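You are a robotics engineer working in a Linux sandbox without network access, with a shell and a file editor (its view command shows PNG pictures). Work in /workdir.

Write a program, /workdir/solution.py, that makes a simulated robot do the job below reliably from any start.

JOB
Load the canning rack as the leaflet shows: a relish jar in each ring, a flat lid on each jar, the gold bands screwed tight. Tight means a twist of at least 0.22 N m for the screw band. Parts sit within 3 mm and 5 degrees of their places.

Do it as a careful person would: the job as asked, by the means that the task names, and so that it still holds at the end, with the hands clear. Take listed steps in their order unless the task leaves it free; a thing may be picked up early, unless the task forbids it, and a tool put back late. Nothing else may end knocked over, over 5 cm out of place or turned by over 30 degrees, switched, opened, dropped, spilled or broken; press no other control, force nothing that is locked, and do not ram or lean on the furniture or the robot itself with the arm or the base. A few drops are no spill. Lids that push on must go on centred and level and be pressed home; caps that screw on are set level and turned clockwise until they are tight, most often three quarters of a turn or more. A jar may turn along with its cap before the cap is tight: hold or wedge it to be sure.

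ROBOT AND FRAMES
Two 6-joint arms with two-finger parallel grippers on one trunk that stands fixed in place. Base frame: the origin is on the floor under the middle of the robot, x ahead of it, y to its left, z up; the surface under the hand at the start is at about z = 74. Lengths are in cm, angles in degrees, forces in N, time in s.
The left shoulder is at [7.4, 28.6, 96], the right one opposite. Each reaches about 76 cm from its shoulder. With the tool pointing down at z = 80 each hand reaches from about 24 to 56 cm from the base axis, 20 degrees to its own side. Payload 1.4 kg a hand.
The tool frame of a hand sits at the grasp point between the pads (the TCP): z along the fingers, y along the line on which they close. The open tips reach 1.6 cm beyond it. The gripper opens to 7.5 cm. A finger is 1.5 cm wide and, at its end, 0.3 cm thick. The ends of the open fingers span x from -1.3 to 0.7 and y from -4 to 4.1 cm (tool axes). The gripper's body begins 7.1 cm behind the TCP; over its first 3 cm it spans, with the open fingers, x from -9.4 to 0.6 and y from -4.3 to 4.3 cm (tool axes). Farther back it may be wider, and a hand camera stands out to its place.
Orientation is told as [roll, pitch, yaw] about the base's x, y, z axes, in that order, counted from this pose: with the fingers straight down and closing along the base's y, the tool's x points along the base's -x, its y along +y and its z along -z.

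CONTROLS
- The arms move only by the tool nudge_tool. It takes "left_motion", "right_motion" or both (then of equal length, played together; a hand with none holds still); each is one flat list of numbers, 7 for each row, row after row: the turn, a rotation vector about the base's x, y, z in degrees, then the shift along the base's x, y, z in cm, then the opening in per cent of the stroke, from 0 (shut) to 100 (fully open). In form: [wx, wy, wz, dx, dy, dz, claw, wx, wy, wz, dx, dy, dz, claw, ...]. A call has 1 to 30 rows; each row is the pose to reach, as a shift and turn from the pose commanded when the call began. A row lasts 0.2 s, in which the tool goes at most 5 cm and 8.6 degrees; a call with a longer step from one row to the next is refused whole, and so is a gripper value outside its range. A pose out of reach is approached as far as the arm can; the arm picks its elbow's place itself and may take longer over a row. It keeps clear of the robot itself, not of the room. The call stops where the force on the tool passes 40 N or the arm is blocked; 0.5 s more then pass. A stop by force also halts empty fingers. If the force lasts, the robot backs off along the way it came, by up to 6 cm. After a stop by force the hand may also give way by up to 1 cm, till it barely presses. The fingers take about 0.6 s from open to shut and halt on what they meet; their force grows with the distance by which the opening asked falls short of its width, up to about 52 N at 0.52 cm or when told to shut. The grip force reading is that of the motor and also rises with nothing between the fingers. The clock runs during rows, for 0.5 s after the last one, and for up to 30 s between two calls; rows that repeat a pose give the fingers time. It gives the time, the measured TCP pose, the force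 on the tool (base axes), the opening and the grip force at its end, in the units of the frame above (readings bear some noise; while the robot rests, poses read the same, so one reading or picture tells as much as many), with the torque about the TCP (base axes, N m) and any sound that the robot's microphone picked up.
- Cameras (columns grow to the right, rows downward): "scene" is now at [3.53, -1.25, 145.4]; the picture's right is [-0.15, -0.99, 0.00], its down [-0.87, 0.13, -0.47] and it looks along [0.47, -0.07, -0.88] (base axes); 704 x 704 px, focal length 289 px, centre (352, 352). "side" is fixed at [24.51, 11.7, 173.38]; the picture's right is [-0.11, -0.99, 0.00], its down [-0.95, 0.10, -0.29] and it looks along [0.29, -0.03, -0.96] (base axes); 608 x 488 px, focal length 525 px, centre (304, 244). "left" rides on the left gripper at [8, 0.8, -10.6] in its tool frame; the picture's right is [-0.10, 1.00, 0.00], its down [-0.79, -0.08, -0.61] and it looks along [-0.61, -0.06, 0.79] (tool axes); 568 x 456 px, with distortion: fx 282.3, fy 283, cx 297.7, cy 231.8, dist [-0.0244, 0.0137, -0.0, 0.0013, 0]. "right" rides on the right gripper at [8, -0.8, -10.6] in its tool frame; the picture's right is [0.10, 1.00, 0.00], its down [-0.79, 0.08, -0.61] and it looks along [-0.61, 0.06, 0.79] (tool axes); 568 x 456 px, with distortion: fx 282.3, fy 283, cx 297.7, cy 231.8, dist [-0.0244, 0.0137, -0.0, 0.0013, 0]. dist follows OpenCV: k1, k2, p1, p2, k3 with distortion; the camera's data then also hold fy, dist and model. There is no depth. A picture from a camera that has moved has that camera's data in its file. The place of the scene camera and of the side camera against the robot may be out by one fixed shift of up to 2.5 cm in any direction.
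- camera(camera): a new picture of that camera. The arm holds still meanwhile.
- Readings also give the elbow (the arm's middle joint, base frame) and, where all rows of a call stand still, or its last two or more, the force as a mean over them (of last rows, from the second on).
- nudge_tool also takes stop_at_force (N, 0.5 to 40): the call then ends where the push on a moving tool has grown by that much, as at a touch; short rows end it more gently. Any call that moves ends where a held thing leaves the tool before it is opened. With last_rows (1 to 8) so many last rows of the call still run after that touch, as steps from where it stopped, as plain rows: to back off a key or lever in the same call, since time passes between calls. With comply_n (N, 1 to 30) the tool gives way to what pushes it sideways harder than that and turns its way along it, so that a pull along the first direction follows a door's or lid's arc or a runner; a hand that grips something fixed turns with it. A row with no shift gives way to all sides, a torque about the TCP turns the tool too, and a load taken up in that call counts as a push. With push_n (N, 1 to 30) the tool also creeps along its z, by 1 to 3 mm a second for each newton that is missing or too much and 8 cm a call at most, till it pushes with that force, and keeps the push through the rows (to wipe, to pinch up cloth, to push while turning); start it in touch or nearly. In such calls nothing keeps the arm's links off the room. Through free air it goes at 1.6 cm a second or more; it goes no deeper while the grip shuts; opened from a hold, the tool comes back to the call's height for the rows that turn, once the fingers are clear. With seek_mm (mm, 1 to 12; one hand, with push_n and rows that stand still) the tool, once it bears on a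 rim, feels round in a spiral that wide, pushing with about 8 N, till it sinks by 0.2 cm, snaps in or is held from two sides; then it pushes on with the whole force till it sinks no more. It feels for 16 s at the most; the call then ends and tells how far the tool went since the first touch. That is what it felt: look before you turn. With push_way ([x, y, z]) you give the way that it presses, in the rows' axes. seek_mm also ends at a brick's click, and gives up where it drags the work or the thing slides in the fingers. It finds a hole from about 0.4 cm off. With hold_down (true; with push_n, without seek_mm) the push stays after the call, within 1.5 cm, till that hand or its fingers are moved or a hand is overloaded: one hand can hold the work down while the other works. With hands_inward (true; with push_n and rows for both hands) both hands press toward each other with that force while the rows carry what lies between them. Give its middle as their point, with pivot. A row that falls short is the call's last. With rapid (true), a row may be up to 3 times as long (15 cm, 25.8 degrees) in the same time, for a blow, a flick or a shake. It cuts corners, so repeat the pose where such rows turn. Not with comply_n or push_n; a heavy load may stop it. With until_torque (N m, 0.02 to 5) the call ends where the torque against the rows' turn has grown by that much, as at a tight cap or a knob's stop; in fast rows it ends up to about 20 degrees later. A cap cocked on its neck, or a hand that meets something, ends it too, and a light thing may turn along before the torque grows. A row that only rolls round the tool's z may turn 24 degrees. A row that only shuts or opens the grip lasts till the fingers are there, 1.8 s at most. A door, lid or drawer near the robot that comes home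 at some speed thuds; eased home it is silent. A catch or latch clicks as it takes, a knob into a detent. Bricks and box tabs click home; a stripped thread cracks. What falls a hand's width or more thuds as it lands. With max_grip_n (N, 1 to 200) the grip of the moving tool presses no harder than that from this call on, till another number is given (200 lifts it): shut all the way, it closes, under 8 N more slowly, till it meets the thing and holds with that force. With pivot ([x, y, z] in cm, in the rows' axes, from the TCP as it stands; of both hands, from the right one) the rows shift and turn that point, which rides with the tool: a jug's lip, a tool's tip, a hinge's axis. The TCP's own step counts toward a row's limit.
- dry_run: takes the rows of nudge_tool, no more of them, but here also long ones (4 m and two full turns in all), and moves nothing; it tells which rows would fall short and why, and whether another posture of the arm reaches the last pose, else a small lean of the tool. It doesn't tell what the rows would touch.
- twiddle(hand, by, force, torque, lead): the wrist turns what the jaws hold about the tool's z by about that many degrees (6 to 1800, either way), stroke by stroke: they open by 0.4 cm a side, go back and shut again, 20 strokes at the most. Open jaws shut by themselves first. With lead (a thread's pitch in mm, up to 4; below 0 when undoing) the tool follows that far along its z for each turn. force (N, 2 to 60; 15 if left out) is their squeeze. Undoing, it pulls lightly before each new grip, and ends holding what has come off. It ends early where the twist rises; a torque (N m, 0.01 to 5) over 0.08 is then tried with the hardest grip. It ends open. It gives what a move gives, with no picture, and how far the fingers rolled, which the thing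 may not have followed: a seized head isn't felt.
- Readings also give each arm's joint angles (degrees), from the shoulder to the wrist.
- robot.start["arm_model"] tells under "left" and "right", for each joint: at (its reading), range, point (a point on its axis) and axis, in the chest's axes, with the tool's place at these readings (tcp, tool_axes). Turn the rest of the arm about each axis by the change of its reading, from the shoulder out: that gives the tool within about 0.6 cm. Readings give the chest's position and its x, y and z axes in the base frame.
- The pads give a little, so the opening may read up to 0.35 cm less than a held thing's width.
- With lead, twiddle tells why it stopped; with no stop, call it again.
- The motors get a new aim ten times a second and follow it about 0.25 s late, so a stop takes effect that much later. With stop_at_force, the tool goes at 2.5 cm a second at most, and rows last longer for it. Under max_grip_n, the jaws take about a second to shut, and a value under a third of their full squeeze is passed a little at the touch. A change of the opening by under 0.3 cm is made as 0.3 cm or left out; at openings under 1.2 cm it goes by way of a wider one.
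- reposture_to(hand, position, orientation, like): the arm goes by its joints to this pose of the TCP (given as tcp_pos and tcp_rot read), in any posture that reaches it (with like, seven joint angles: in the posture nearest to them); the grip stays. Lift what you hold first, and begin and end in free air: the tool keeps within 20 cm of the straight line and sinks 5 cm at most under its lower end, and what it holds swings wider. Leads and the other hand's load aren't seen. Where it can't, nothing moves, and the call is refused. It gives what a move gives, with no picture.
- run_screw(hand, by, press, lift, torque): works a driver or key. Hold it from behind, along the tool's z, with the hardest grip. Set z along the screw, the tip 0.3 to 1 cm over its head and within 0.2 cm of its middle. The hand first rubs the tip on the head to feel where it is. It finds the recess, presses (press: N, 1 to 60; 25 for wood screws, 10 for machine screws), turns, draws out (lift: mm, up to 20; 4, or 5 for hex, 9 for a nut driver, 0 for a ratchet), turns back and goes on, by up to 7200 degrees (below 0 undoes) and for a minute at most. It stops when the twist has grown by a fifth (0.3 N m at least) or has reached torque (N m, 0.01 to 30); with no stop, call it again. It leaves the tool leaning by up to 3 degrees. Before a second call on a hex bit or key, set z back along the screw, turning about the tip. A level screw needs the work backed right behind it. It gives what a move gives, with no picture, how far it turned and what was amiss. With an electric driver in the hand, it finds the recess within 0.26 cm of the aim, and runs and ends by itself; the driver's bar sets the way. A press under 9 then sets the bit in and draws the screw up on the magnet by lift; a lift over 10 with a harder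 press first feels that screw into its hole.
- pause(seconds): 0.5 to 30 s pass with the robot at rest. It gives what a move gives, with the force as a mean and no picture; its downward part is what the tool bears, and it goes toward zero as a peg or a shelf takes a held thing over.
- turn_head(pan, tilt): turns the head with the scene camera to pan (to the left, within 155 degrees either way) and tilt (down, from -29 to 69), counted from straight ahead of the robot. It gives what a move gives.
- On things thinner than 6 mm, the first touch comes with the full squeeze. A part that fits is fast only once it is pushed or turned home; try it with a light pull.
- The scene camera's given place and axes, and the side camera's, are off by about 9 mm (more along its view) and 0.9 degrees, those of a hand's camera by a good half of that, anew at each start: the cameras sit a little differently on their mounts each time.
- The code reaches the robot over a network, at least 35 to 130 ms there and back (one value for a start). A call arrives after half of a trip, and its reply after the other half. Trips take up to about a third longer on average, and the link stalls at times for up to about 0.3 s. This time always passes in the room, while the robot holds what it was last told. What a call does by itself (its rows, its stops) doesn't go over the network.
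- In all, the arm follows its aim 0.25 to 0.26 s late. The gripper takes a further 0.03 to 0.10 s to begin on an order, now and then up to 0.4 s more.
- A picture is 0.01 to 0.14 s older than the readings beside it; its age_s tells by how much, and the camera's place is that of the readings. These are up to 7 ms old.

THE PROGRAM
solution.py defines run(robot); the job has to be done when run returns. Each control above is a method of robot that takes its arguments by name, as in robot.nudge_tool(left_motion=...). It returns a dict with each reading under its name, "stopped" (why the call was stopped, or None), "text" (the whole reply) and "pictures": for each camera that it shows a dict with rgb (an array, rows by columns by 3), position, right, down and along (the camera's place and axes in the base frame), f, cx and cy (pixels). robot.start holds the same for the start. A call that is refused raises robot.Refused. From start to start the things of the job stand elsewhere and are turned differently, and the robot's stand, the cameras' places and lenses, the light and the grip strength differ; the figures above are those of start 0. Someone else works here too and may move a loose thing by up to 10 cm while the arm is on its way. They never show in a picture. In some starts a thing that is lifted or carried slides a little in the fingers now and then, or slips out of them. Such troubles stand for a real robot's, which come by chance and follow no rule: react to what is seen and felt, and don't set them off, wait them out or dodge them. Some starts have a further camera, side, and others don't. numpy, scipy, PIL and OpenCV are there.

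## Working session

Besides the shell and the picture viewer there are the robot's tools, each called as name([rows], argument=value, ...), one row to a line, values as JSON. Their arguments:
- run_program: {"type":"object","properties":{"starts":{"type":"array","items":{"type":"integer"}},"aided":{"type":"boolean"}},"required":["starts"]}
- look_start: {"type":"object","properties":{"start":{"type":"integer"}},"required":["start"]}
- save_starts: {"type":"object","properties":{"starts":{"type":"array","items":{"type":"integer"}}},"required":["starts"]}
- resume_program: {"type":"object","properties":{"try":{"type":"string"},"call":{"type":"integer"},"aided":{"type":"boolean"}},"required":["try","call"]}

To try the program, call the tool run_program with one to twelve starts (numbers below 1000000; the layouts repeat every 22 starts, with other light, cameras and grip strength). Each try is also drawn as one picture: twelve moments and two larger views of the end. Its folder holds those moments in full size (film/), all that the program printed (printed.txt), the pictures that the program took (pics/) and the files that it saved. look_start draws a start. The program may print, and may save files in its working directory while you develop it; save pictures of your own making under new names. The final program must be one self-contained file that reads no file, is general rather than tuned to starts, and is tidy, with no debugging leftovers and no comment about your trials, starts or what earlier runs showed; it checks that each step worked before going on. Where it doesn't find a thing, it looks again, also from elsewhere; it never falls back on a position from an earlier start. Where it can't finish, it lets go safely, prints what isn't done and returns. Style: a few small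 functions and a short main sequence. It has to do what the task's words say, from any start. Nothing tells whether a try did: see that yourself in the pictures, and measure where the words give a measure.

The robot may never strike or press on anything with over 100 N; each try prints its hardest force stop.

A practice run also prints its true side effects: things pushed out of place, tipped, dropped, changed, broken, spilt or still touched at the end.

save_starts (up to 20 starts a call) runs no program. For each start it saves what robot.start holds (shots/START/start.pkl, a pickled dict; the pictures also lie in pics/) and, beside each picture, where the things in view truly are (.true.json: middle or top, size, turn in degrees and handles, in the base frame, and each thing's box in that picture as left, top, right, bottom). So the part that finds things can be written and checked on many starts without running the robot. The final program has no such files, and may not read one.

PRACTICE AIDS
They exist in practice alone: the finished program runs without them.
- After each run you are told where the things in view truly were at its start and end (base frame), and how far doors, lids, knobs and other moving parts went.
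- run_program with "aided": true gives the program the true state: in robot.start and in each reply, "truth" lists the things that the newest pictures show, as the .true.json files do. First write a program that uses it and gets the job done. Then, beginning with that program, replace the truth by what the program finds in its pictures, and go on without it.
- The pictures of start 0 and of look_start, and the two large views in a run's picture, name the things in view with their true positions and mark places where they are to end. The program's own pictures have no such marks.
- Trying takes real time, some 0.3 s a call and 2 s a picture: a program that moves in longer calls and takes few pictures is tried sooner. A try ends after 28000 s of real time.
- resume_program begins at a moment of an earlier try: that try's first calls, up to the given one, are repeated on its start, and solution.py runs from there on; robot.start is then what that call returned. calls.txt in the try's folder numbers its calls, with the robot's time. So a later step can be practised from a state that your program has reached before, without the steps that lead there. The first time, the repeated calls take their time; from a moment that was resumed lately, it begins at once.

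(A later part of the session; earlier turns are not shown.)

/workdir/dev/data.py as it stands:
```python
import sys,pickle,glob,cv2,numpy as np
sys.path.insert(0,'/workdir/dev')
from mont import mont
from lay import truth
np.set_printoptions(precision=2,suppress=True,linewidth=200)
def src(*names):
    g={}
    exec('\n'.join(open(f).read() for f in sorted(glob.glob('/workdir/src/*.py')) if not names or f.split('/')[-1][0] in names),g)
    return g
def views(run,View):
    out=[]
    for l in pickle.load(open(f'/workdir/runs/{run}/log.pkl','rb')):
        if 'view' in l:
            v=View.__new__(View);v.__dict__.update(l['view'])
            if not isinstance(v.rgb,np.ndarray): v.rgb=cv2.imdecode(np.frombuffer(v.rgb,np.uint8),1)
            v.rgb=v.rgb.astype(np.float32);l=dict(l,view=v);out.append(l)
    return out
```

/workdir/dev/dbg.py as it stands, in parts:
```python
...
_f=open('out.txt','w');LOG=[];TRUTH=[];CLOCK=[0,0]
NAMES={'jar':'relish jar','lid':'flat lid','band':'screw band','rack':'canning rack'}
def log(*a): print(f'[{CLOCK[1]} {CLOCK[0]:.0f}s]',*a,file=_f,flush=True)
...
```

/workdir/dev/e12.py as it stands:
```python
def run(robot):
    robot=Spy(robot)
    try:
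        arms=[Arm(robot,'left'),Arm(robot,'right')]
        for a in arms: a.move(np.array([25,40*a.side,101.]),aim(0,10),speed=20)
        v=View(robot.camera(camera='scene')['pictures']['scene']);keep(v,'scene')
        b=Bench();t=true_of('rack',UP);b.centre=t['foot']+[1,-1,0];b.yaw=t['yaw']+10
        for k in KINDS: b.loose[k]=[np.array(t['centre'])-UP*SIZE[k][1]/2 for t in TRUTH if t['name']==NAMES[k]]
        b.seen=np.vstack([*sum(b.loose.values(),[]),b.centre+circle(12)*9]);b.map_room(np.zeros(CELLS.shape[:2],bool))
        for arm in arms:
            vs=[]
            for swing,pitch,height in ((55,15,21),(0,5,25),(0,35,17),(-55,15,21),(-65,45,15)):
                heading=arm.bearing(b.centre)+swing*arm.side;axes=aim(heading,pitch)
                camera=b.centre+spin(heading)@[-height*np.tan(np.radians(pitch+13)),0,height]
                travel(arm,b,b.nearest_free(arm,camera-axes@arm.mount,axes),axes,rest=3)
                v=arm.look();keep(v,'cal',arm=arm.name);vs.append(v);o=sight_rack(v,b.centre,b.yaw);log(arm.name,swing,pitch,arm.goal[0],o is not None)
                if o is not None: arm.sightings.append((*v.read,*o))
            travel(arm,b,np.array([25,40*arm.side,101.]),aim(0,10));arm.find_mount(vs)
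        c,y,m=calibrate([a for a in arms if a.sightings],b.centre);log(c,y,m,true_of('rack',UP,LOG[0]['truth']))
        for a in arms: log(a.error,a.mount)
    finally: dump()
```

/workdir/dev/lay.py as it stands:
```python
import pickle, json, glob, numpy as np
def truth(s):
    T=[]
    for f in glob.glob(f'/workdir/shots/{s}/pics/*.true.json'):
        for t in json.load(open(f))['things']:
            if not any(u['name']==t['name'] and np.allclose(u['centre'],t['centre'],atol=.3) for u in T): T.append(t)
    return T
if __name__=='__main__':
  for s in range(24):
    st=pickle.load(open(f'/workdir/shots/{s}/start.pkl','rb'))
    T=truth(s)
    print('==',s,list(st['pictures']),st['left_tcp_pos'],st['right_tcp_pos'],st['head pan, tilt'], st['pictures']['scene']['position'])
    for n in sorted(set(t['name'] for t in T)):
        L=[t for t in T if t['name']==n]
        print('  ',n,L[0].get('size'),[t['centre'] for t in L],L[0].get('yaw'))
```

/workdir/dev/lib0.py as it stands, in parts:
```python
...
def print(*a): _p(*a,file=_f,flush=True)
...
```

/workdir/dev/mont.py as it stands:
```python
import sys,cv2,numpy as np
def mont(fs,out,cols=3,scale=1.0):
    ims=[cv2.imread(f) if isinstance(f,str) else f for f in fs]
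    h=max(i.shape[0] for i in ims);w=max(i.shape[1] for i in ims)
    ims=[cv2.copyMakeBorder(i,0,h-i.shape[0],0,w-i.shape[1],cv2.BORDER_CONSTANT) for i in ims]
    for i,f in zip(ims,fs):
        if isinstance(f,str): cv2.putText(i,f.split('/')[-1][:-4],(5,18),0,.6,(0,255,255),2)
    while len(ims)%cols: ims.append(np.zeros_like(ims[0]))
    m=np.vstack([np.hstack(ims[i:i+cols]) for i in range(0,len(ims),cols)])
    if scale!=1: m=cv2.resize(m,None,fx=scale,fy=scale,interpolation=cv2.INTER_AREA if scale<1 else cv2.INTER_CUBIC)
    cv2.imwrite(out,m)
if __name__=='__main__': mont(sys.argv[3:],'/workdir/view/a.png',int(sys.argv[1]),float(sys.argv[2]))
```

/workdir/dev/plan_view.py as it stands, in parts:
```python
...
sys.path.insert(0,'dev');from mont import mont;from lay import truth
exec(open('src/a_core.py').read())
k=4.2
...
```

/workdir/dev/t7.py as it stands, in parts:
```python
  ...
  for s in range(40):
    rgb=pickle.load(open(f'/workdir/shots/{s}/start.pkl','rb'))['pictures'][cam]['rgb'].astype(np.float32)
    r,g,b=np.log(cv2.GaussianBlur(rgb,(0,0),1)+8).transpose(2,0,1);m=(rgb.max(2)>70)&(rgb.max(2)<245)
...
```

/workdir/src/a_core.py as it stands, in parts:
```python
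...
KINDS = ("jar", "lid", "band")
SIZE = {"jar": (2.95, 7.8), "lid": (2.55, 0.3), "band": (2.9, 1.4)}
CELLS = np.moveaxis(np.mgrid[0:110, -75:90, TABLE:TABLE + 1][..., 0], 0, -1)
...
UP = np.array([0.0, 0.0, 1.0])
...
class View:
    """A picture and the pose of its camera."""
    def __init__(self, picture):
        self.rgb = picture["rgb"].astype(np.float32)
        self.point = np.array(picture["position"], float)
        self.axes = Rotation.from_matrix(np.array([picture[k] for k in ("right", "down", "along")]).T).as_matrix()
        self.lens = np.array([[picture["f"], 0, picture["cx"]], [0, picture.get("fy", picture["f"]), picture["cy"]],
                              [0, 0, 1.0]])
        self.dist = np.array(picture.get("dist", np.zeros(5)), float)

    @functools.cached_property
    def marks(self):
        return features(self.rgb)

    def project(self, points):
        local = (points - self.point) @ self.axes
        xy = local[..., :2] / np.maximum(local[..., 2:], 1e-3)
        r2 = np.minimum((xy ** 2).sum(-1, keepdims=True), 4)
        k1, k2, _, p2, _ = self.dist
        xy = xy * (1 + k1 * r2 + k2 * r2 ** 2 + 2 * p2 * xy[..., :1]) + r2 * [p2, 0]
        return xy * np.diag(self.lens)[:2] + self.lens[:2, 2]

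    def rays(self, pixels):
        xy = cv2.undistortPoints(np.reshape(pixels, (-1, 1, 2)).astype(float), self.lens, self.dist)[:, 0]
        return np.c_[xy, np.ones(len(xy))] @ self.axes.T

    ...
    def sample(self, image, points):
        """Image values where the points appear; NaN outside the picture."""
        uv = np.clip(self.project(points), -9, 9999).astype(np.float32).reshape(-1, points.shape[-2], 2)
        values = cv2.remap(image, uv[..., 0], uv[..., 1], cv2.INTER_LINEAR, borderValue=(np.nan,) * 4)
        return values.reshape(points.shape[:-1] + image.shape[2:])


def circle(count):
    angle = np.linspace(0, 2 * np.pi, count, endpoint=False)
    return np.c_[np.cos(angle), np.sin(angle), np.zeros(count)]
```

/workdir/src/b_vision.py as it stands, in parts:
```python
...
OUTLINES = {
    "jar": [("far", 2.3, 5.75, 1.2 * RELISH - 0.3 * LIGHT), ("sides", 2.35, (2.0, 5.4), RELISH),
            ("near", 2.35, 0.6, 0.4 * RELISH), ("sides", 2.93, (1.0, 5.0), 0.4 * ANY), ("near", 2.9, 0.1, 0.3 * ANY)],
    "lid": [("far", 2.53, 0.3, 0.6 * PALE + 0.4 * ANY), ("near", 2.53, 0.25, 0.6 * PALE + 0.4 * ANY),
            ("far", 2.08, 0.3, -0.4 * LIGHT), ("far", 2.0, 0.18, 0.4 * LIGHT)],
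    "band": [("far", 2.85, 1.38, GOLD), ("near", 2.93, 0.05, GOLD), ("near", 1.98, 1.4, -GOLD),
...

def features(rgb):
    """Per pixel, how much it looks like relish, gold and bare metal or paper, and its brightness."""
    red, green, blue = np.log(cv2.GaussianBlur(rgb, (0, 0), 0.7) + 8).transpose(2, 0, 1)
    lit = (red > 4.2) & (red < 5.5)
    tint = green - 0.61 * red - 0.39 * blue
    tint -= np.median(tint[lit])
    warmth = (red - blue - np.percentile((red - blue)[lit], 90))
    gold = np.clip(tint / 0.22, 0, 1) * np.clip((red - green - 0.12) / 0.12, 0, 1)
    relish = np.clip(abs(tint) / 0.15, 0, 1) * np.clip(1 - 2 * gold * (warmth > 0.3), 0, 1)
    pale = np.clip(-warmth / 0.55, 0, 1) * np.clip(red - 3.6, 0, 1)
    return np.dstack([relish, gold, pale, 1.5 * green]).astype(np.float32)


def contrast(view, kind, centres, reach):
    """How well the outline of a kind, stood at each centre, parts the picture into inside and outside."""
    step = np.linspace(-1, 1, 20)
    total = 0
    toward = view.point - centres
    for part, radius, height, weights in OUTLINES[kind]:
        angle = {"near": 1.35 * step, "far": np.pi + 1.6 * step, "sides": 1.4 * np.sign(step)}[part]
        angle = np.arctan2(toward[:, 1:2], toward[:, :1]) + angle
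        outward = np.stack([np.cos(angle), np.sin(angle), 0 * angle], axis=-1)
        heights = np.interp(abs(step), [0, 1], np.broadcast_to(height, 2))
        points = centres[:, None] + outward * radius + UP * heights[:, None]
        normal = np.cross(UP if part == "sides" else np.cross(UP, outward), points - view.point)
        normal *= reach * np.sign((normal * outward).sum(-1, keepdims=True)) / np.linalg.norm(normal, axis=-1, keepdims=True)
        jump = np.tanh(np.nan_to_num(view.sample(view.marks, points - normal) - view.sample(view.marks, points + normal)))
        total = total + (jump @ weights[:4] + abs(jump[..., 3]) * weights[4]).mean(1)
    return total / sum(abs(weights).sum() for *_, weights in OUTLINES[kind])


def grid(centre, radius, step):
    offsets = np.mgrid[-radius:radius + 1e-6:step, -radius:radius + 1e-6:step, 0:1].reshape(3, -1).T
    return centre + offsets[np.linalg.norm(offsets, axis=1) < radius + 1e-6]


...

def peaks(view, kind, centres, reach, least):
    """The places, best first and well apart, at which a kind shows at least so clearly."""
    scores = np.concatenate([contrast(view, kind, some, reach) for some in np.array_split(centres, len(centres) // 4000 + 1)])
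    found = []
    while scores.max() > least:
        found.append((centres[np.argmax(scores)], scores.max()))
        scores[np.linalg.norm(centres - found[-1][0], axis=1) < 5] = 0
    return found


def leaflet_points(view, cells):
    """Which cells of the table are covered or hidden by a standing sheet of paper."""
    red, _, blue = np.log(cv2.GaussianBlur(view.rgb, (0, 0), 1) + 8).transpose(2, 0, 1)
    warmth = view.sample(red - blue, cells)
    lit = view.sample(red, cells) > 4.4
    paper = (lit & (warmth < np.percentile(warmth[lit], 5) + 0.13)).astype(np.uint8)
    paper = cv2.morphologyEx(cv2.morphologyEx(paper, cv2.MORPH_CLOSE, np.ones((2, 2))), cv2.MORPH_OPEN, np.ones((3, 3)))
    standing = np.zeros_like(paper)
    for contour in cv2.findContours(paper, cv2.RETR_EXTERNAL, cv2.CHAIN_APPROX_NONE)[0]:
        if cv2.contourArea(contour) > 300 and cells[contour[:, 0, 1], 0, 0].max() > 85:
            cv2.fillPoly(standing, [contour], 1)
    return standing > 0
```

```bash
cd /workdir; for r in runs/016*; do echo $r; cut -c1-220 $r/out.txt; done
```

```text
runs/016_start0
[5 10s] left 55 15 [49.22  4.4  87.55] True
[7 13s] left 0 5 [43.77  7.33 89.86] True
[9 16s] left 0 35 [52.74  1.84 87.64] True
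[11 19s] left -55 15 [50.16  6.01 87.55] True
[13 22s] left -65 45 [54.2  10.22 87.9 ] True
[16 30s] right 55 15 [50.74 -7.1  87.55] True
[18 34s] right 0 5 [43.79 -7.03 89.86] True
[20 36s] right 0 35 [52.7  -2.94 87.64] True
[22 40s] right -55 15 [48.65 -4.19 87.55] True
[24 42s] right -65 45 [ 54.01 -11.43  87.9 ] True
[25 46s] [57.62 -0.38 74.8 ] -139.84797789719207 [1.58 1.76 0.52 0.63 2.29 1.23 1.43 1.66 1.39 1.62] {'name': 'canning rack', 'centre': [57.5, 0.4, 76.6], 'size': [23.0, 21.9, 5.3], 'yaw': -138.0, 'tilt': 0, 'foot_top_z'
[25 46s] [-1.92 -0.38  0.07 -2.45  2.42 -1.24  0.39 -0.54  1.18 -0.21 -0.23 -0.39  0.13 -0.3   0.02  0.28  0.16] [  7.78   0.46 -10.03]
[25 46s] [-0.83 -0.11  0.93  1.29 -0.72 -6.27  0.56 -0.43  0.97 -0.27 -0.44  0.39 -0.13  0.02  0.02  0.2   0.36] [  8.43  -1.38 -10.98]
runs/016_start12
[5 10s] left 55 15 [44.96  2.92 87.55] True
[7 13s] left 0 5 [42.51  5.81 89.86] True
[9 16s] left 0 35 [39.7   6.67 87.64] True
[11 20s] left -55 15 [44.49  4.55 87.55] True
[13 22s] left -65 45 [46.13 14.69 87.9 ] True
[16 31s] right 55 15 [43.34  3.33 87.55] True
[18 35s] right 0 5 [39.37 -0.99 89.86] True
[20 37s] right 0 35 [40.09  0.45 87.64] True
[22 41s] right -55 15 [43.08  3.15 87.55] True
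[24 44s] right -65 45 [47.48 -6.7  87.9 ] True
[25 48s] [44.01  5.37 74.8 ] 58.5827898230688 [0.63 1.03 0.35 1.41 0.98 0.69 0.76 0.55 0.98 1.03] {'name': 'canning rack', 'centre': [44.3, 4.9, 76.6], 'size': [23.0, 21.9, 5.3], 'yaw': 58.0, 'tilt': 0, 'foot_top_z': [74
[25 48s] [-0.43 -0.07  0.93  0.83  2.74 -0.75  0.43 -0.05  0.46 -0.   -0.41  0.04 -0.07 -0.03  0.4  -0.03 -0.3 ] [  8.     0.81 -10.58]
[25 48s] [ 0.73 -0.21  0.88 -1.08 -0.67 -2.2   1.26 -0.85  1.08  0.05 -0.62 -0.04  0.07 -0.1  -0.11  0.08  0.42] [  7.94  -0.8  -10.99]
runs/016_start20
[5 9s] left 55 15 [50.32  7.58 87.55] True
[7 13s] left 0 5 [46.38 12.06 89.86] True
[9 15s] left 0 35 [50.53  8.94 87.64] True
[11 18s] left -55 15 [51.1   7.62 87.55] True
[13 21s] left -65 45 [55.6  17.89 87.9 ] True
[16 30s] right 55 15 [45.61  0.56 87.55] True
[18 33s] right 0 5 [41.66 -3.8  89.86] True
[20 36s] right 0 35 [51.03  4.07 87.64] True
[22 39s] right -55 15 [46.73 -1.09 87.55] True
[24 42s] right -65 45 [51.84 -3.64 87.9 ] True
[25 46s] [55.58  8.55 74.8 ] -134.6949034772461 [0.53 1.57 0.56 1.86 0.85 0.96 1.09 0.89 1.37 1.44] {'name': 'canning rack', 'centre': [55.5, 8.1, 76.6], 'size': [23.0, 21.9, 5.3], 'yaw': -135.0, 'tilt': 0, 'foot_top_z':
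[25 46s] [ 0.16  0.01  1.02 -0.47  1.05 -1.12  0.9  -0.36  0.55 -0.16 -0.79 -0.06  0.   -0.22  0.12 -0.43  0.07] [  8.5    0.56 -11.37]
[25 46s] [-0.56 -0.11  0.83 -1.35  2.82  2.99  0.22  0.02  0.64 -0.19 -0.57  0.06 -0.   -0.2  -0.44  0.01  0.48] [  7.86  -0.76 -10.22]
runs/016_start3
[5 9s] left 55 15 [33.99 39.14 87.55] True
[7 12s] left 0 5 [34.4  39.52 89.86] True
[9 15s] left 0 35 [29.35 37.13 87.64] True
[11 18s] left -55 15 [32.39 39.74 87.55] True
[13 21s] left -65 45 [28.2  45.57 87.9 ] True
[16 29s] right 55 15 [23.56 16.61 87.55] True
[18 33s] right 0 5 [22.45 11.01 89.86] True
[20 36s] right 0 35 [27.4  25.51 87.64] True
[22 39s] right -55 15 [21.12 18.   87.55] True
[24 42s] right -65 45 [26.78 19.64 87.9 ] True
[25 47s] [31.91 41.2  74.8 ] -89.08666057082672 [1.02 0.74 0.49 1.35 1.31 1.07 0.78 0.76 1.18 1.4 ] {'name': 'canning rack', 'centre': [32.4, 41.0, 76.6], 'size': [23.0, 21.9, 5.3], 'yaw': -90.0, 'tilt': 0, 'foot_top_z':
[25 47s] [ 0.76  0.03  0.16  1.31 -1.09  2.39  0.51 -0.37  1.22 -0.01 -0.49  0.16  0.28 -0.28  0.06 -0.27 -0.33] [  7.8    0.82 -11.14]
[25 47s] [ 0.33 -0.22  1.01 -1.58  1.1  -2.1   0.35  0.16  0.94  0.08 -0.69 -0.16 -0.28 -0.33 -0.27 -0.21  0.36] [ 7.33 -0.75 -9.49]
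runs/016_start4
[5 10s] left 55 15 [38.38  8.41 87.55] True
[7 13s] left 0 5 [38.94  8.32 89.86] True
[9 16s] left 0 35 [33.03 12.04 87.64] True
[11 19s] left -55 15 [37.88 10.04 87.55] True
[13 22s] left -65 45 [39.27 20.21 87.9 ] True
[16 31s] right 55 15 [38.09  8.74 87.55] True
[18 35s] right 0 5 [35.59  3.   89.86] True
[20 37s] right 0 35 [34.13  5.13 87.64] True
[22 41s] right -55 15 [38.12  8.54 87.55] True
[24 44s] right -65 45 [42.6 -0.7 87.9] True
[25 48s] [38.25 10.31 74.8 ] -90.65078951855531 [0.8  0.71 0.54 1.05 1.07 0.68 1.83 0.64 1.55 0.83] {'name': 'canning rack', 'centre': [37.7, 10.4, 76.6], 'size': [23.0, 21.9, 5.3], 'yaw': -90.0, 'tilt': 0, 'foot_top_z':
[25 48s] [-1.    0.47  1.09 -3.19  2.16 -1.32  1.05 -0.66  1.24 -0.18 -1.16 -0.26 -0.2   0.07  0.1  -0.23 -0.03] [  7.42   0.68 -10.14]
[25 48s] [-0.77  0.47  0.59 -0.13 -0.06 -2.28  0.8   0.2   0.53  0.11 -0.86  0.26  0.2  -0.07  0.02  0.01  0.32] [  7.77  -0.93 -10.86]
runs/016_start7
[5 9s] left 55 15 [39.88 33.03 87.55] True
[7 12s] left 0 5 [40.37 33.31 89.86] True
[9 15s] left 0 35 [33.44 32.48 87.64] True
[11 18s] left -55 15 [38.46 33.98 87.55] True
[13 21s] left -65 45 [33.14 42.76 87.9 ] True
[16 29s] right 55 15 [29.73 13.7  87.55] True
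[18 32s] right 0 5 [25.66  9.56 89.86] False
[20 35s] right 0 35 [34.42 22.87 87.64] True
[22 39s] right -55 15 [30.11 13.54 87.55] True
[24 41s] right -65 45 [34.93 14.44 87.9 ] True
[25 46s] [40.76 34.2  74.8 ] -92.01568014620277 [0.54 0.7  0.68 0.98 0.83 1.21 1.15 1.69 0.97] {'name': 'canning rack', 'centre': [38.5, 35.0, 76.6], 'size': [23.0, 21.9, 5.3], 'yaw': -90.0, 'tilt': 0, 'foot_top_z': [74.
[25 46s] [-0.38 -0.3  -0.25 -4.78 -3.65 -1.49  0.96 -1.3   2.28 -0.19 -0.25 -0.22  0.26 -0.11 -0.28  0.07  0.14] [  8.03   0.63 -10.69]
[25 46s] [-1.11  0.34 -0.26 -0.59  0.06  0.25  0.03  0.57  0.66 -0.6  -0.94  0.22 -0.26 -0.06  0.19  0.03  0.08] [  8.8   -1.05 -11.58]
```

```bash
cd /workdir/dev && sed -i 's/cv2.imdecode(np.frombuffer(v.rgb,np.uint8),1)/cv2.imdecode(np.frombuffer(v.rgb,np.uint8),1)/' data.py && cat > t10.py <<'EOF'
from data import *
globals().update(src())
ims=[]
for s in (0,3,7,12):
    L=views(f'016_start{s}',View);ims.append(L[0]['view'].rgb[90:546,60:628,::-1].astype(np.uint8))
L=views('016_start3',View)
for i in (2,4): ims.append(L[i]['view'].rgb[...,::-1].astype(np.uint8))
print([t for t in L[0]['truth'] if t['name']=='relish jar'])
mont(ims,'/workdir/view/a.png',3)
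EOF
python t10.py; python -c "
from lay import truth
print([t for t in truth(25) if t['name']=='relish jar'])"
```

```text
[{'name': 'relish jar', 'centre': [29.4, 59.5, 77.9], 'size': [5.9, 5.9, 7.8], 'yaw': 49.0, 'tilt': 0, 'foot_top_z': [74.0, 81.8]}, {'name': 'relish jar', 'centre': [50.5, 56.9, 77.9], 'size': [5.9, 5.9, 7.8], 'yaw': 121.0, 'tilt': 0, 'foot_top_z': [74.0, 81.8]}, {'name': 'relish jar', 'centre': [21.5, 41.7, 77.8], 'size': [5.9, 5.9, 7.8], 'yaw': -102.0, 'tilt': 74, 'foot_top_z': [73.3, 82.3]}, {'name': 'relish jar', 'centre': [53.1, 70.2, 77.9], 'size': [5.9, 5.9, 7.8], 'yaw': -21.0, 'tilt': 0, 'foot_top_z': [74.0, 81.8]}]
[{'name': 'relish jar', 'centre': [29.4, 59.5, 77.9], 'size': [5.9, 5.9, 7.8], 'yaw': 49.0, 'tilt': 0, 'foot_top_z': [74.0, 81.8], 'box': [153, 189, 186, 228]}, {'name': 'relish jar', 'centre': [50.5, 56.9, 77.9], 'size': [5.9, 5.9, 7.8], 'yaw': 121.0, 'tilt': 0, 'foot_top_z': [74.0, 81.8]}, {'name': 'relish jar', 'centre': [21.5, 41.7, 77.8], 'size': [5.9, 5.9, 7.8], 'yaw': -102.0, 'tilt': 74, 'foot_top_z': [73.3, 82.3], 'box': [225, 264, 251, 302]}, {'name': 'relish jar', 'centre': [53.1, 70.2, 77.9], 'size': [5.9, 5.9, 7.8], 'yaw': -21.0, 'tilt': 0, 'foot_top_z': [74.0, 81.8], 'box': [177, 69, 210, 112]}]
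```

View /workdir/view/a.png

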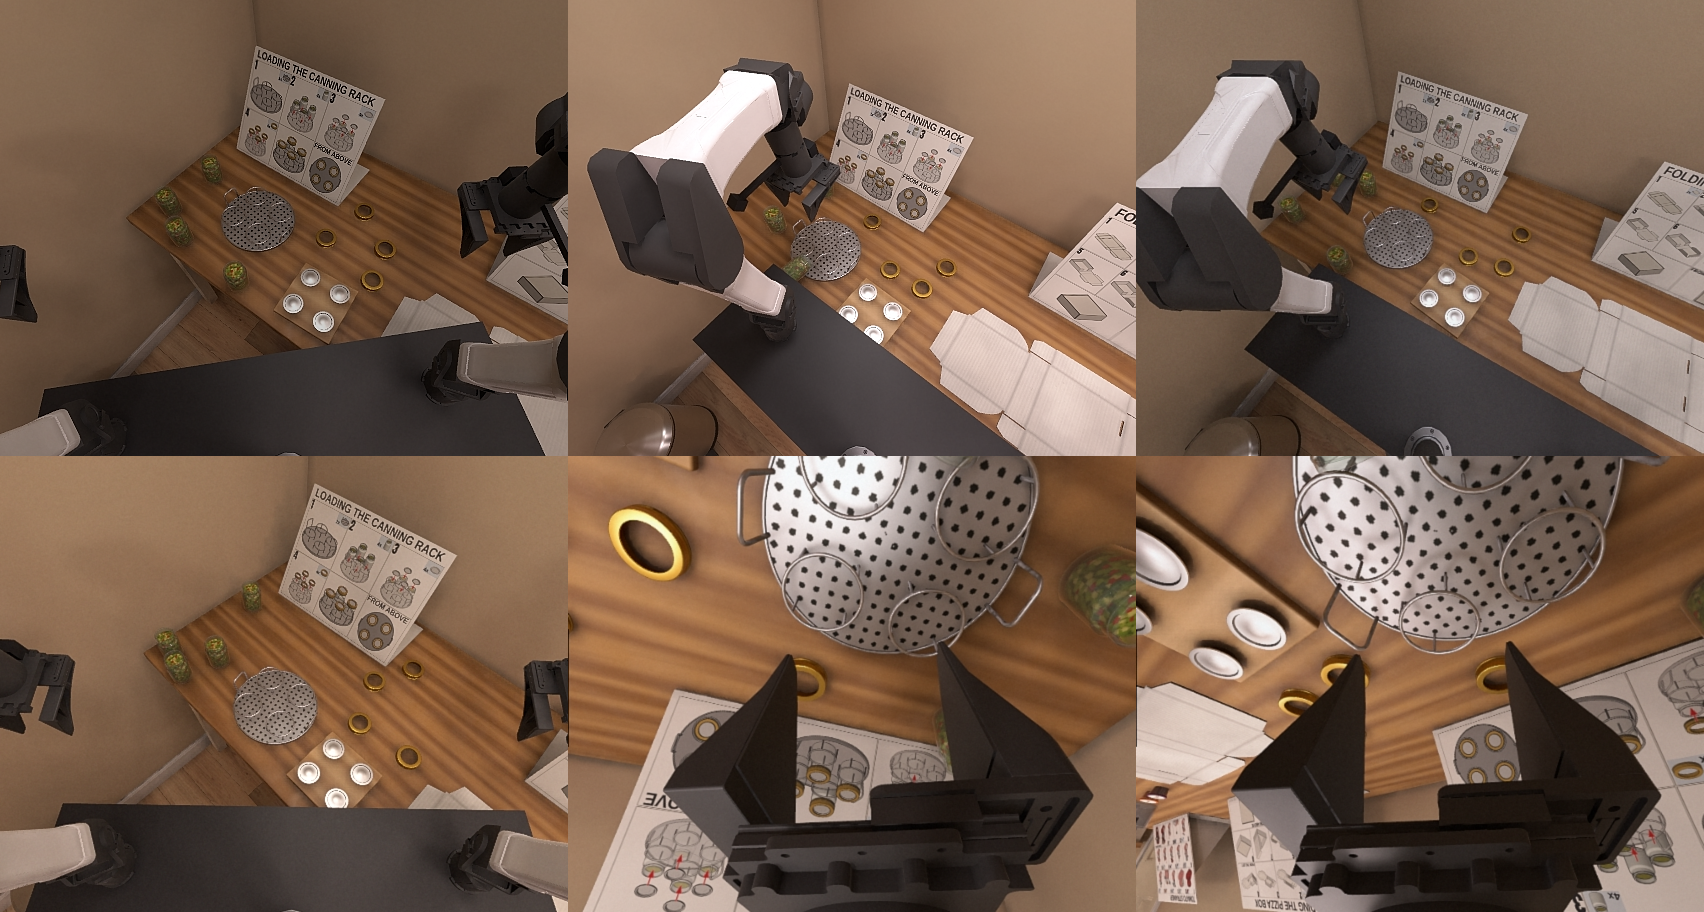

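```bash
cd /workdir && python - <<'EOF'
s=open('src/b_vision.py').read()
i=s.index('def contrast');j=s.index('def grid')
s=s[:i]+'''def across_outline(view, kind, centres, reach):
    """For each stretch of the outline of a kind stood at each centre: the features just inside and just outside."""
    step = np.linspace(-1, 1, 20)
    toward = view.point - centres
    for part, radius, height, weights in OUTLINES[kind]:
        angle = {"near": 1.35 * step, "far": np.pi + 1.6 * step, "sides": 1.4 * np.sign(step)}[part]
        angle = np.arctan2(toward[:, 1:2], toward[:, :1]) + angle
        outward = np.stack([np.cos(angle), np.sin(angle), 0 * angle], axis=-1)
        heights = np.interp(abs(step), [0, 1], np.broadcast_to(height, 2))
        points = centres[:, None] + outward * radius + UP * heights[:, None]
        normal = np.cross(UP if part == "sides" else np.cross(UP, outward), points - view.point)
        normal *= np.sign((normal * outward).sum(-1, keepdims=True)) / np.linalg.norm(normal, axis=-1, keepdims=True)
        yield view.sample(view.marks, points - reach * normal), view.sample(view.marks, points + reach * normal), weights


def presence(view, kind, centres):
    """How fully the colour of a kind fills its outline and stops there."""
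    total, most = 0, 0
    for inner, outer, weights in across_outline(view, kind, centres, 0.9 if kind == "rack" else 0.45):
        colour = abs(weights[:3])
        if colour.any():
            inner, outer = (inner, outer) if weights[:3].sum() > 0 else (outer, inner)
            total, most = total + np.nan_to_num((inner - [1, 1, 1.7, 0] * outer)[..., :3] @ colour).mean(1), most + colour.sum()
    return total / most


def contrast(view, kind, centres, reach):
    """How sharply the picture changes across the outline of a kind."""
    total = 0
    for inner, outer, weights in across_outline(view, kind, centres, reach):
        jump = np.tanh(np.nan_to_num(inner - outer))
        total = total + (jump @ weights[:4] + abs(jump[..., 3]) * weights[4]).mean(1)
    return total / sum(abs(weights).sum() for *_, weights in OUTLINES[kind])


'''+s[j:s.index('def peaks')]+'''def peaks(views, kind, centres):
    """The places, best first and well apart, at which a kind shows in any of the views, with their scores."""
    scores = np.zeros(len(centres))
    for view in views:
        near = np.nonzero(view.shows(centres) & (np.linalg.norm(centres - view.point, axis=1) < view.range))[0]
        for some in np.array_split(near, len(near) // 4000 + 1):
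            if len(some):
                scores[some] = np.maximum(scores[some], presence(view, kind, centres[some]))
    found = []
    while scores.max() > 0.1:
        found.append((centres[np.argmax(scores)], scores.max()))
        scores[np.linalg.norm(centres - found[-1][0], axis=1) < 5] = 0
    return found


'''+s[s.index('def leaflet_points'):]
open('src/b_vision.py','w').write(s)
s=open('src/a_core.py').read()
s=s.replace('''    def rays(self''','''    def shows(self, points):
        pixels = self.project(points)
        return ((pixels > 0) & (pixels < self.rgb.shape[1::-1])).all(-1)

    def rays(self''').replace('''        self.dist = np.array(picture.get("dist", np.zeros(5)), float)
''','''        self.dist = np.array(picture.get("dist", np.zeros(5)), float)
        self.range = 40 if "dist" in picture else 130
''')
open('src/a_core.py','w').write(s)
EOF
cat > dev/t9.py <<'EOF'
from data import *
import time
globals().update(src())
N={'jar':'relish jar','lid':'flat lid','band':'screw band','rack':'canning rack'}
Z={'jar':74,'lid':76.2,'band':74,'rack':74.8}
def rep(tag,vs,T,lf=None):
    out=f'{tag}: '
    for kind in N:
        C=np.mgrid[15:88:.7,-55:76:.7,0:1].reshape(3,-1).T+UP*Z[kind]
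        P=np.array([t['centre'] for t in T if t['name']==N[kind]]).reshape(-1,3)
        F=peaks(vs,kind,C)[:6 if kind!='rack' else 2]
        out+=kind+' '+' '.join(f"{sc*100:.0f}"+('' if len(P) and np.linalg.norm(P[:,:2]-p[:2],axis=1).min()<5 else 'x') for p,sc in F)+' | '
    print(out)
def warm(v,c):
    r,g,b=np.log(cv2.GaussianBlur(v.rgb,(0,0),1)+8).transpose(2,0,1);w=v.sample(r-b,CELLS);lit=v.sample(r,CELLS)>4.3
    plate=np.median(v.sample(r-b,grid(c,7,1)[None]));wood=np.percentile(w[lit],90)
    return cv2.resize(cv2.applyColorMap(np.clip(np.nan_to_num((w-plate)/(wood-plate))*255*lit,0,255).astype(np.uint8),cv2.COLORMAP_TURBO)[::-1,::-1],None,fx=2,fy=2)
ims=[]
for s in (0,3,4,7,12,20):
    L=views(f'016_start{s}',View);T=L[0]['truth'];L[0]['view'].range=130;rep(s,[L[0]['view']],T)
    for l in L[1:]: l['view'].range=40
    rep('  hand',[l['view'] for l in L[1:]],T)
    ims.append(warm(L[0]['view'],np.array([t['centre'] for t in T if t['name']==N['rack']][0])-UP*1.8))
for s in (1,2,6,8,9,11,13,17,18,21,22,28):
    v=View(pickle.load(open(f'/workdir/shots/{s}/start.pkl','rb'))['pictures']['scene']);T=truth(s)+truth((s+22)%44 if s<18 else s-22 if s>21 else s);rep(s,[v],T)
    ims.append(warm(v,np.array([t['centre'] for t in T if t['name']==N['rack']][0])-UP*1.8))
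mont(ims,'/workdir/view/a.png',6)
EOF
cd dev && time python t9.py
```

```text
0: jar 66 65 64 57 37 28 | lid 47 44 44 24 12x | band 49 45 41 39 25x 21x | rack 82 15x | 
  hand: jar 70 57 54 46x 42 41x | lid 39x 33 27 19x 18x 16x | band 95 83 43 32x 24 21x | rack 55 20x | 
3: jar 59 42 22x 20 20x 15x | lid 58 50 25x 17 10x | band 50 49 47 38 19x 14x | rack 66 11x | 
  hand: jar 48 45x 37 34x 32 24x | lid 84 70 52x 50 50 35 | band 85 80 80 31x 26x 17x | rack 56 40 | 
4: jar 65 65 59 59 35x 34x | lid 32 23 18 13x 10x 10x | band 60 52 49 46 23x 21x | rack 77 | 
  hand: jar 69 55x 46 45 41x 38 | lid 43x 42x 37 24x 23x 20x | band 88 77 58 40x 37x 28x | rack 77 10 | 
7: jar 64 62 53 30 23 23 | lid 40 33 28 18 16x | band 55 52 51 46 20x 13x | rack 82 14x | 
  hand: jar 73 60 46x 31 29x 24x | lid 81 70 68 61 19x 17x | band 72 72 67 29x 25x 21x | rack 79 32x | 
12: jar 65 59 59 57 33x 28 | lid 38 35 31 15x 14x 13x | band 65 62 61 58 18x 17x | rack 88 | 
  hand: jar 60 42x 41x 37 23x 18x | lid 38 35 32x 15x 13x 12x | band 83 69 18x 13x 11 | rack 65 | 
20: jar 70 69 67 60 31 31 | lid 40 35 35 25 17x 17x | band 60 55 54 41 21x 20x | rack 86 18x | 
  hand: jar 69 64 62 55 49x 43x | lid 68 61 61 46 37x 35x | band 84 77 70 25x 22 20x | rack 72 11 | 
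1: jar 61 57 31x 22 20x 18 | lid 66 64 44 33 22x 20x | band 66 56 32 19x 16x 13x | rack 72 21x | 
2: jar 67 63 19 19 14x | lid 60 53 51 44 16x 12x | band 49 41 38 12 11x 10x | rack 63 15x | 
6: jar 72 72 68 60 31 26 | lid 47 41 32 22x 12x 11x | band 58 57 56 56 20x 20x | rack 84 15x | 
8: jar 67 16x 15x 14 14x 13x | lid 52 45 32 15x 14x 11 | band 52 50 47 33 17x 15x | rack 70 16x | 
9: jar 58 54 49 39 23 19x | lid 62 57 55 47 15x 14x | band 23x 20x 17 16x 15x 14 | rack 65 15x | 
11: jar 68 67 61 57 29 27 | lid 29 20x 18x 18 17 17x | band 67 60 44 18x 17x 16x | rack 82 13x | 
13: jar 68 67 65 22 18 14x | lid 75 73 62 54 19x 15x | band 59 56 51 44 20x 19x | rack 70 25x | 
17: jar 52 52 19x 15x 13x 13x | lid 67 52 33 17x 15x | band 56 53 52 30 21x 18x | rack 64 10x | 
18: jar 75 72 57 47 38x 21x | lid 66 61 59 50 18x 12x | band 43 41 37 22 18x 15x | rack 70 20x | 
21: jar 55 53 33 27 19 16x | lid 73 59 49 23 16x 16x | band 47 25x 18x 13x 12x 11x | rack 71 16x | 
22: jar 70 61 60 60 48x 29 | lid 70 48 39 29 24x 22x | band 59 28 20x 20x 18x 18x | rack 90 12x | 
28: jar 31 23x 18x 13x 13x 12 | lid 56 48 28 25x 25x 13x | band 64 63 62 59 13x 11x | rack 35 10x | 
real	0m51.257s
user	0m50.902s
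sys	0m0.408s
```

View /workdir/view/a.png

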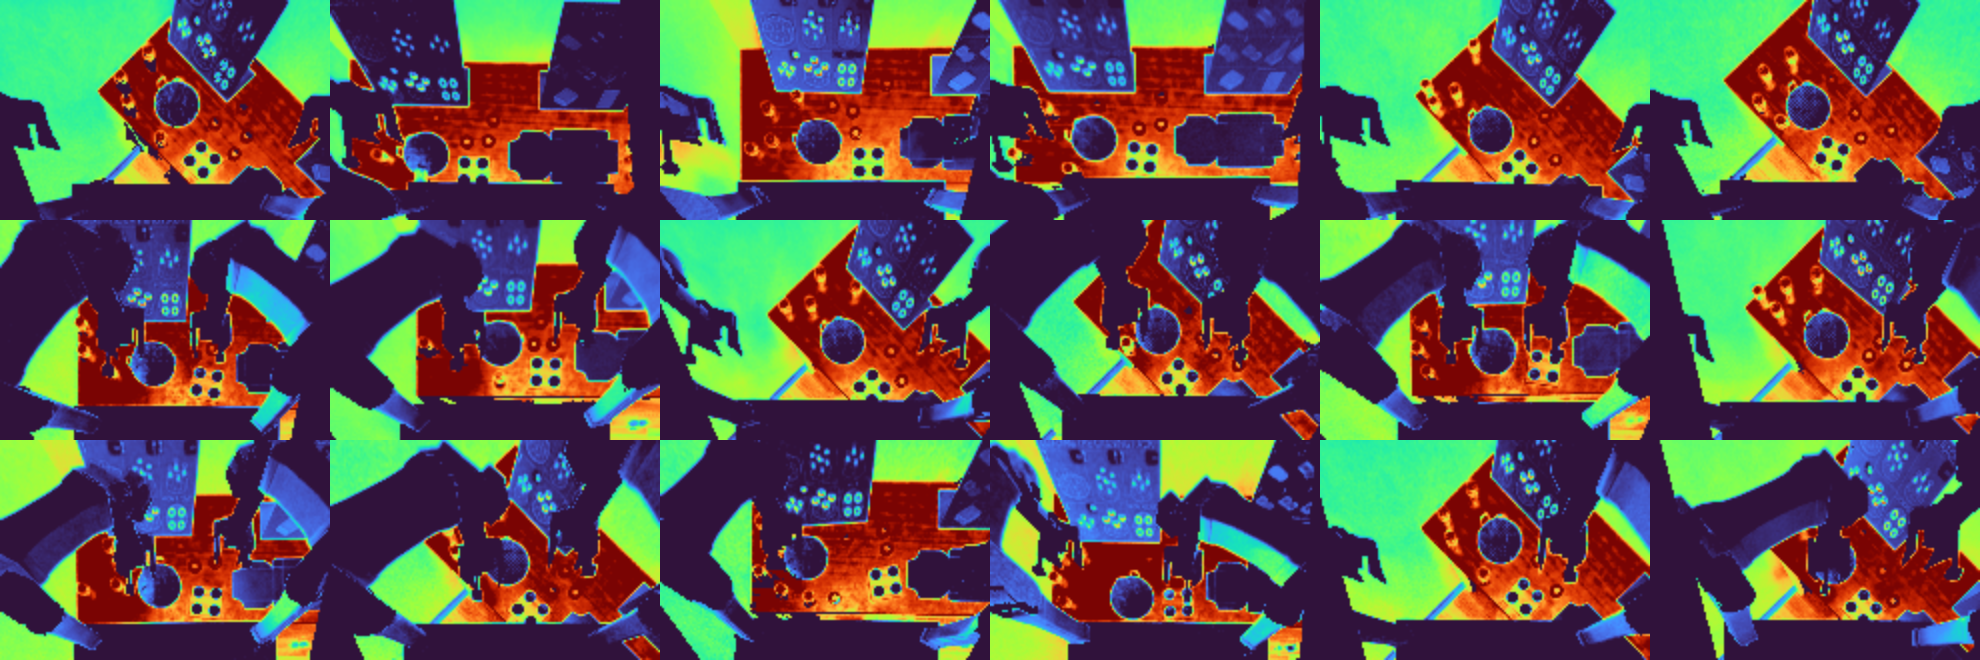

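```bash
cd /workdir && python - <<'EOF'
s=open('src/b_vision.py').read()
i=s.index('def features');j=s.index('def across_outline')
s=s[:i]+'''def features(rgb):
    """Per pixel, how much it looks like relish, gold and bare metal or paper, and its brightness."""
    red, green, blue = np.log(cv2.GaussianBlur(rgb, (0, 0), 0.7) + 8).transpose(2, 0, 1)
    lit = (red > np.percentile(red, 90) - 0.7) & (red < 5.54)
    tint = green - 0.61 * red - 0.39 * blue
    tint -= np.median(tint[lit])
    warmth = red - blue - min(np.percentile((red - blue)[lit], 3), 0.2)
    gold = np.clip(tint / 0.22, 0, 1) * np.clip((red - green - 0.12) / 0.12, 0, 1)
    relish = np.clip(abs(tint) / 0.15, 0, 1) * np.clip(1 - 2 * gold * (warmth > 1), 0, 1)
    pale = np.clip((0.48 - warmth) / 0.3, 0, 1) * np.clip((red - np.percentile(red, 90) + 1) / 0.4, 0, 1)
    return np.dstack([relish, gold, pale, 1.5 * green]).astype(np.float32)


'''+s[j:s.index('def peaks')]+'''def spot(view, kind, centres, count, least=0.3):
    """Up to count places where a kind shows, clearest first; each takes its pixels out of the view's features."""
    found, centres = [], centres[view.shows(centres)]
    while len(found) < count and len(centres):
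        scores = np.concatenate([presence(view, kind, some) for some in np.array_split(centres, len(centres) // 4000 + 1)])
        if scores.max() < least:
            break
        found.append(centres[np.argmax(scores)])
        radius, height = SIZE[kind]
        outline = view.project(found[-1] + np.vstack([circle(16) * radius + UP * z for z in (0, min(height, 6))]))
        cv2.fillConvexPoly(view.marks, cv2.convexHull(outline.astype(np.int32)), (0, 0, 0, 0))
        centres = centres[(scores > least / 2) & (np.linalg.norm(centres - found[-1], axis=1) > 5)]
    return found


def leaflet_cells(view, centre):
    """Which cells of the table a standing sheet of paper covers or hides; the rack at centre tells what white is."""
    red, _, blue = np.log(cv2.GaussianBlur(view.rgb, (0, 0), 1) + 8).transpose(2, 0, 1)
    white = np.percentile(view.sample(red - blue, grid(centre, 9, 0.5)), 30)
    paper = (view.sample(red - blue, CELLS) < white + 0.23) & (view.sample(red, CELLS) > np.percentile(red, 90) - 0.8)
    paper = cv2.morphologyEx(paper.astype(np.uint8), cv2.MORPH_OPEN, np.ones((2, 2)), anchor=(0, 0))
    paper[np.linalg.norm(CELLS - centre, axis=-1) < 13] = 0
    standing = np.zeros_like(paper)
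    for contour in cv2.findContours(paper, cv2.RETR_EXTERNAL, cv2.CHAIN_APPROX_NONE)[0]:
        if cv2.contourArea(contour) > 300 and CELLS[contour[:, 0, 1], 0, 0].max() > 85:
            cv2.fillConvexPoly(standing, cv2.convexHull(contour), 1)
    return standing > 0
'''
s=s.replace("np.ones((2, 2)), anchor=(0, 0))","np.ones((3, 3)))")
open('src/b_vision.py','w').write(s)
s=open('src/a_core.py').read()
s=s.replace('''        self.range = 40 if "dist" in picture else 130
''','').replace('''SIZE = {''','''SIZE = {"rack": (11, 0), ''')
open('src/a_core.py','w').write(s)
EOF
cat > dev/t9.py <<'EOF'
from data import *
import time
globals().update(src())
N={'rack':'canning rack','band':'screw band','jar':'relish jar','lid':'flat lid'}
Z={'jar':74,'lid':76.2,'band':74,'rack':74.8}
def rep(tag,v,T):
    out=f'{tag}: ';w=copy.copy(v)
    for kind in N:
        C=np.mgrid[15:88:.7,-55:76:.7,0:1].reshape(3,-1).T+UP*Z[kind]
        if kind!='rack': C=C[~lf[np.round(C[:,0]).astype(int),np.round(C[:,1]+75).astype(int)]]
        P=np.array([t['centre'] for t in T if t['name']==N[kind]]).reshape(-1,3)
        out+=kind+' '
        for n in range(5 if kind!='rack' else 1):
            m=v.marks.copy();F=spot(v,kind,C,1,.1)
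            if not F:break
            w.marks=m;p=F[0];sc=presence(w,kind,p[None])[0];C=C[np.linalg.norm(C-p,axis=1)>5]
            if n==4: v.marks[:]=m
            out+=f"{sc*100:.0f}"+(' ' if len(P) and np.linalg.norm(P[:,:2]-p[:2],axis=1).min()<5 else 'x ')
        if kind=='rack': lf=leaflet_cells(v,p)
        out+='| '
    print(out)
    im=np.nan_to_num(v.sample(v.rgb,CELLS))[...,::-1].astype(np.uint8).copy();im[lf,0]=255
    ims.append(cv2.resize(im[::-1,::-1],None,fx=2,fy=2))
ims=[]
for s in (0,3,4,7,12,20):
    L=views(f'016_start{s}',View);T=L[0]['truth'];rep(s,L[0]['view'],T)
for s in (1,2,6,8,9,11,13,17,18,21,22,33):
    v=View(pickle.load(open(f'/workdir/shots/{s}/start.pkl','rb'))['pictures']['scene']);T=truth(s)+truth((s+22)%44 if s<18 else s-22 if s>21 else s);rep(s,v,T)
mont(ims,'/workdir/view/a.png',6)
EOF
cd dev && time python t9.py
```

```text
0: rack 92 | band 49 45 41 39 25x | jar 69 65 65 62 15x | lid 59 55 53 25x 24x | 
3: rack 73 | band 49 48 46 38 19x | jar 59 40 19x 16x 14x | lid 34 29 25x 22x 20 | 
4: rack 86 | band 58 51 48 45 23x | jar 67 67 65 59 30x | lid 42 28x 27 21 16x | 
7: rack 91 | band 55 52 51 46 20x | jar 65 62 54 30 11x | lid 31 23x 23 21x 17 | 
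12: rack 94 | band 65 62 61 58 18x | jar 65 61 59 59 18x | lid 45 42 33 27x 25x | 
20: rack 92 | band 59 54 54 41 21x | jar 71 70 69 63 15x | lid 74 66 65 61 39x | 
1: rack 81 | band 64 54 31 12x | jar 30 17x 17x 12x 12x | lid 93 92 31x 19x 19x | 
2: rack 77 | band 49 41 37 12 11x | jar 67 62 18 14x 14x | lid 53 48 36 28x 27 | 
6: rack 90 | band 56 56 55 54 20x | jar 72 72 71 60 24x | lid 39 35x 28 28x 25x | 
8: rack 85 | band 52 50 47 33 17x | jar 67 14x 13x 13x 12x | lid 91 65 54 36 24x | 
9: rack 84 | band 20x 16 16x 13 12x | jar 42 41 20x 18x 17x | lid 64 58 55 53 16x | 
11: rack 93 | band 67 59 44 18x 16x | jar 69 69 58 43 22x | lid 55 41 40 30x 24x | 
13: rack 88 | band 58 55 51 43 19x | jar 70 67 20 15x 14 | lid 59 57 34x 34 28 | 
17: rack 69 | band 56 52 52 30 21x | jar 52 53 18x 16x 14x | lid 78 54 30x 29x 26x | 
18: rack 81 | band 42 41 36 22 18x | jar 75 74 59 48 22x | lid 77 72 64 54 16x | 
21: rack 91 | band 46 24x 18x 12x 12x | jar 36 29 26 17x 14x | lid 69 55 46 31x 26x | 
22: rack 95 | band 57 28 20x 20x 18x | jar 70 66 59 17x 15x | lid 94 62 57 39 24x | 
33: rack 67 | band 69 53 45 | jar 17 14 13x 13x 12x | lid 51 51 49 30x 28x | 
real	1m57.519s
user	1m57.190s
sys	0m0.352s
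```

View /workdir/view/a.png

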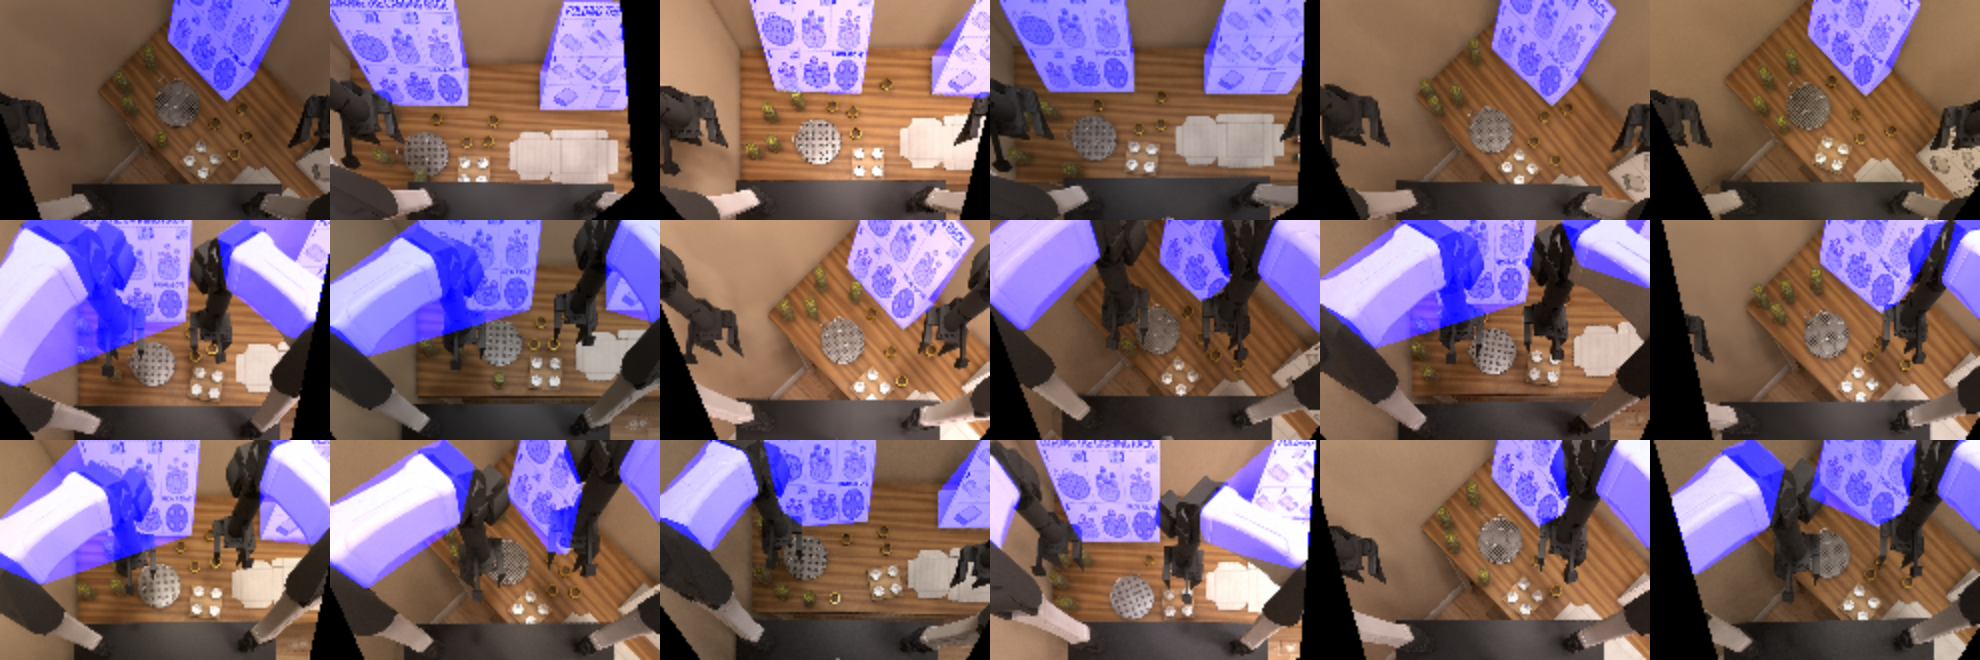

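```bash
cd /workdir/dev && cat > t11.py <<'EOF'
from data import *
globals().update(src())
ims=[]
for s in (0,3,4,7,12,20):
    l=views(f'016_start{s}',View)[0];v=l['view'];c=np.mean([t['centre'] for t in l['truth'] if t['name']=='flat lid'],0);u=v.project(c).astype(int)
    sl=np.s_[u[1]-50:u[1]+50,u[0]-50:u[0]+50]
    r,g,b=np.log(cv2.GaussianBlur(v.rgb,(0,0),.7)+8).transpose(2,0,1);lit=(r>np.percentile(r,90)-.7)&(r<5.54);print(np.percentile((r-b)[lit],[1,3,90]))
    ims.append([v.rgb[sl][...,::-1].astype(np.uint8)]+[cv2.applyColorMap(np.clip(x[sl]*255,0,255).astype(np.uint8),cv2.COLORMAP_TURBO) for x in (v.marks[...,2],r-b)])
mont([cv2.resize(i[k],None,fx=3,fy=3,interpolation=0) for k in range(3) for i in ims],'/workdir/view/a.png',6)
EOF
python t11.py
```

```text
[0.16 0.18 0.76]
[0.12 0.14 0.66]
[0.12 0.15 0.79]
[0.03 0.08 0.64]
[0.16 0.21 0.81]
[0.24 0.26 0.87]
```

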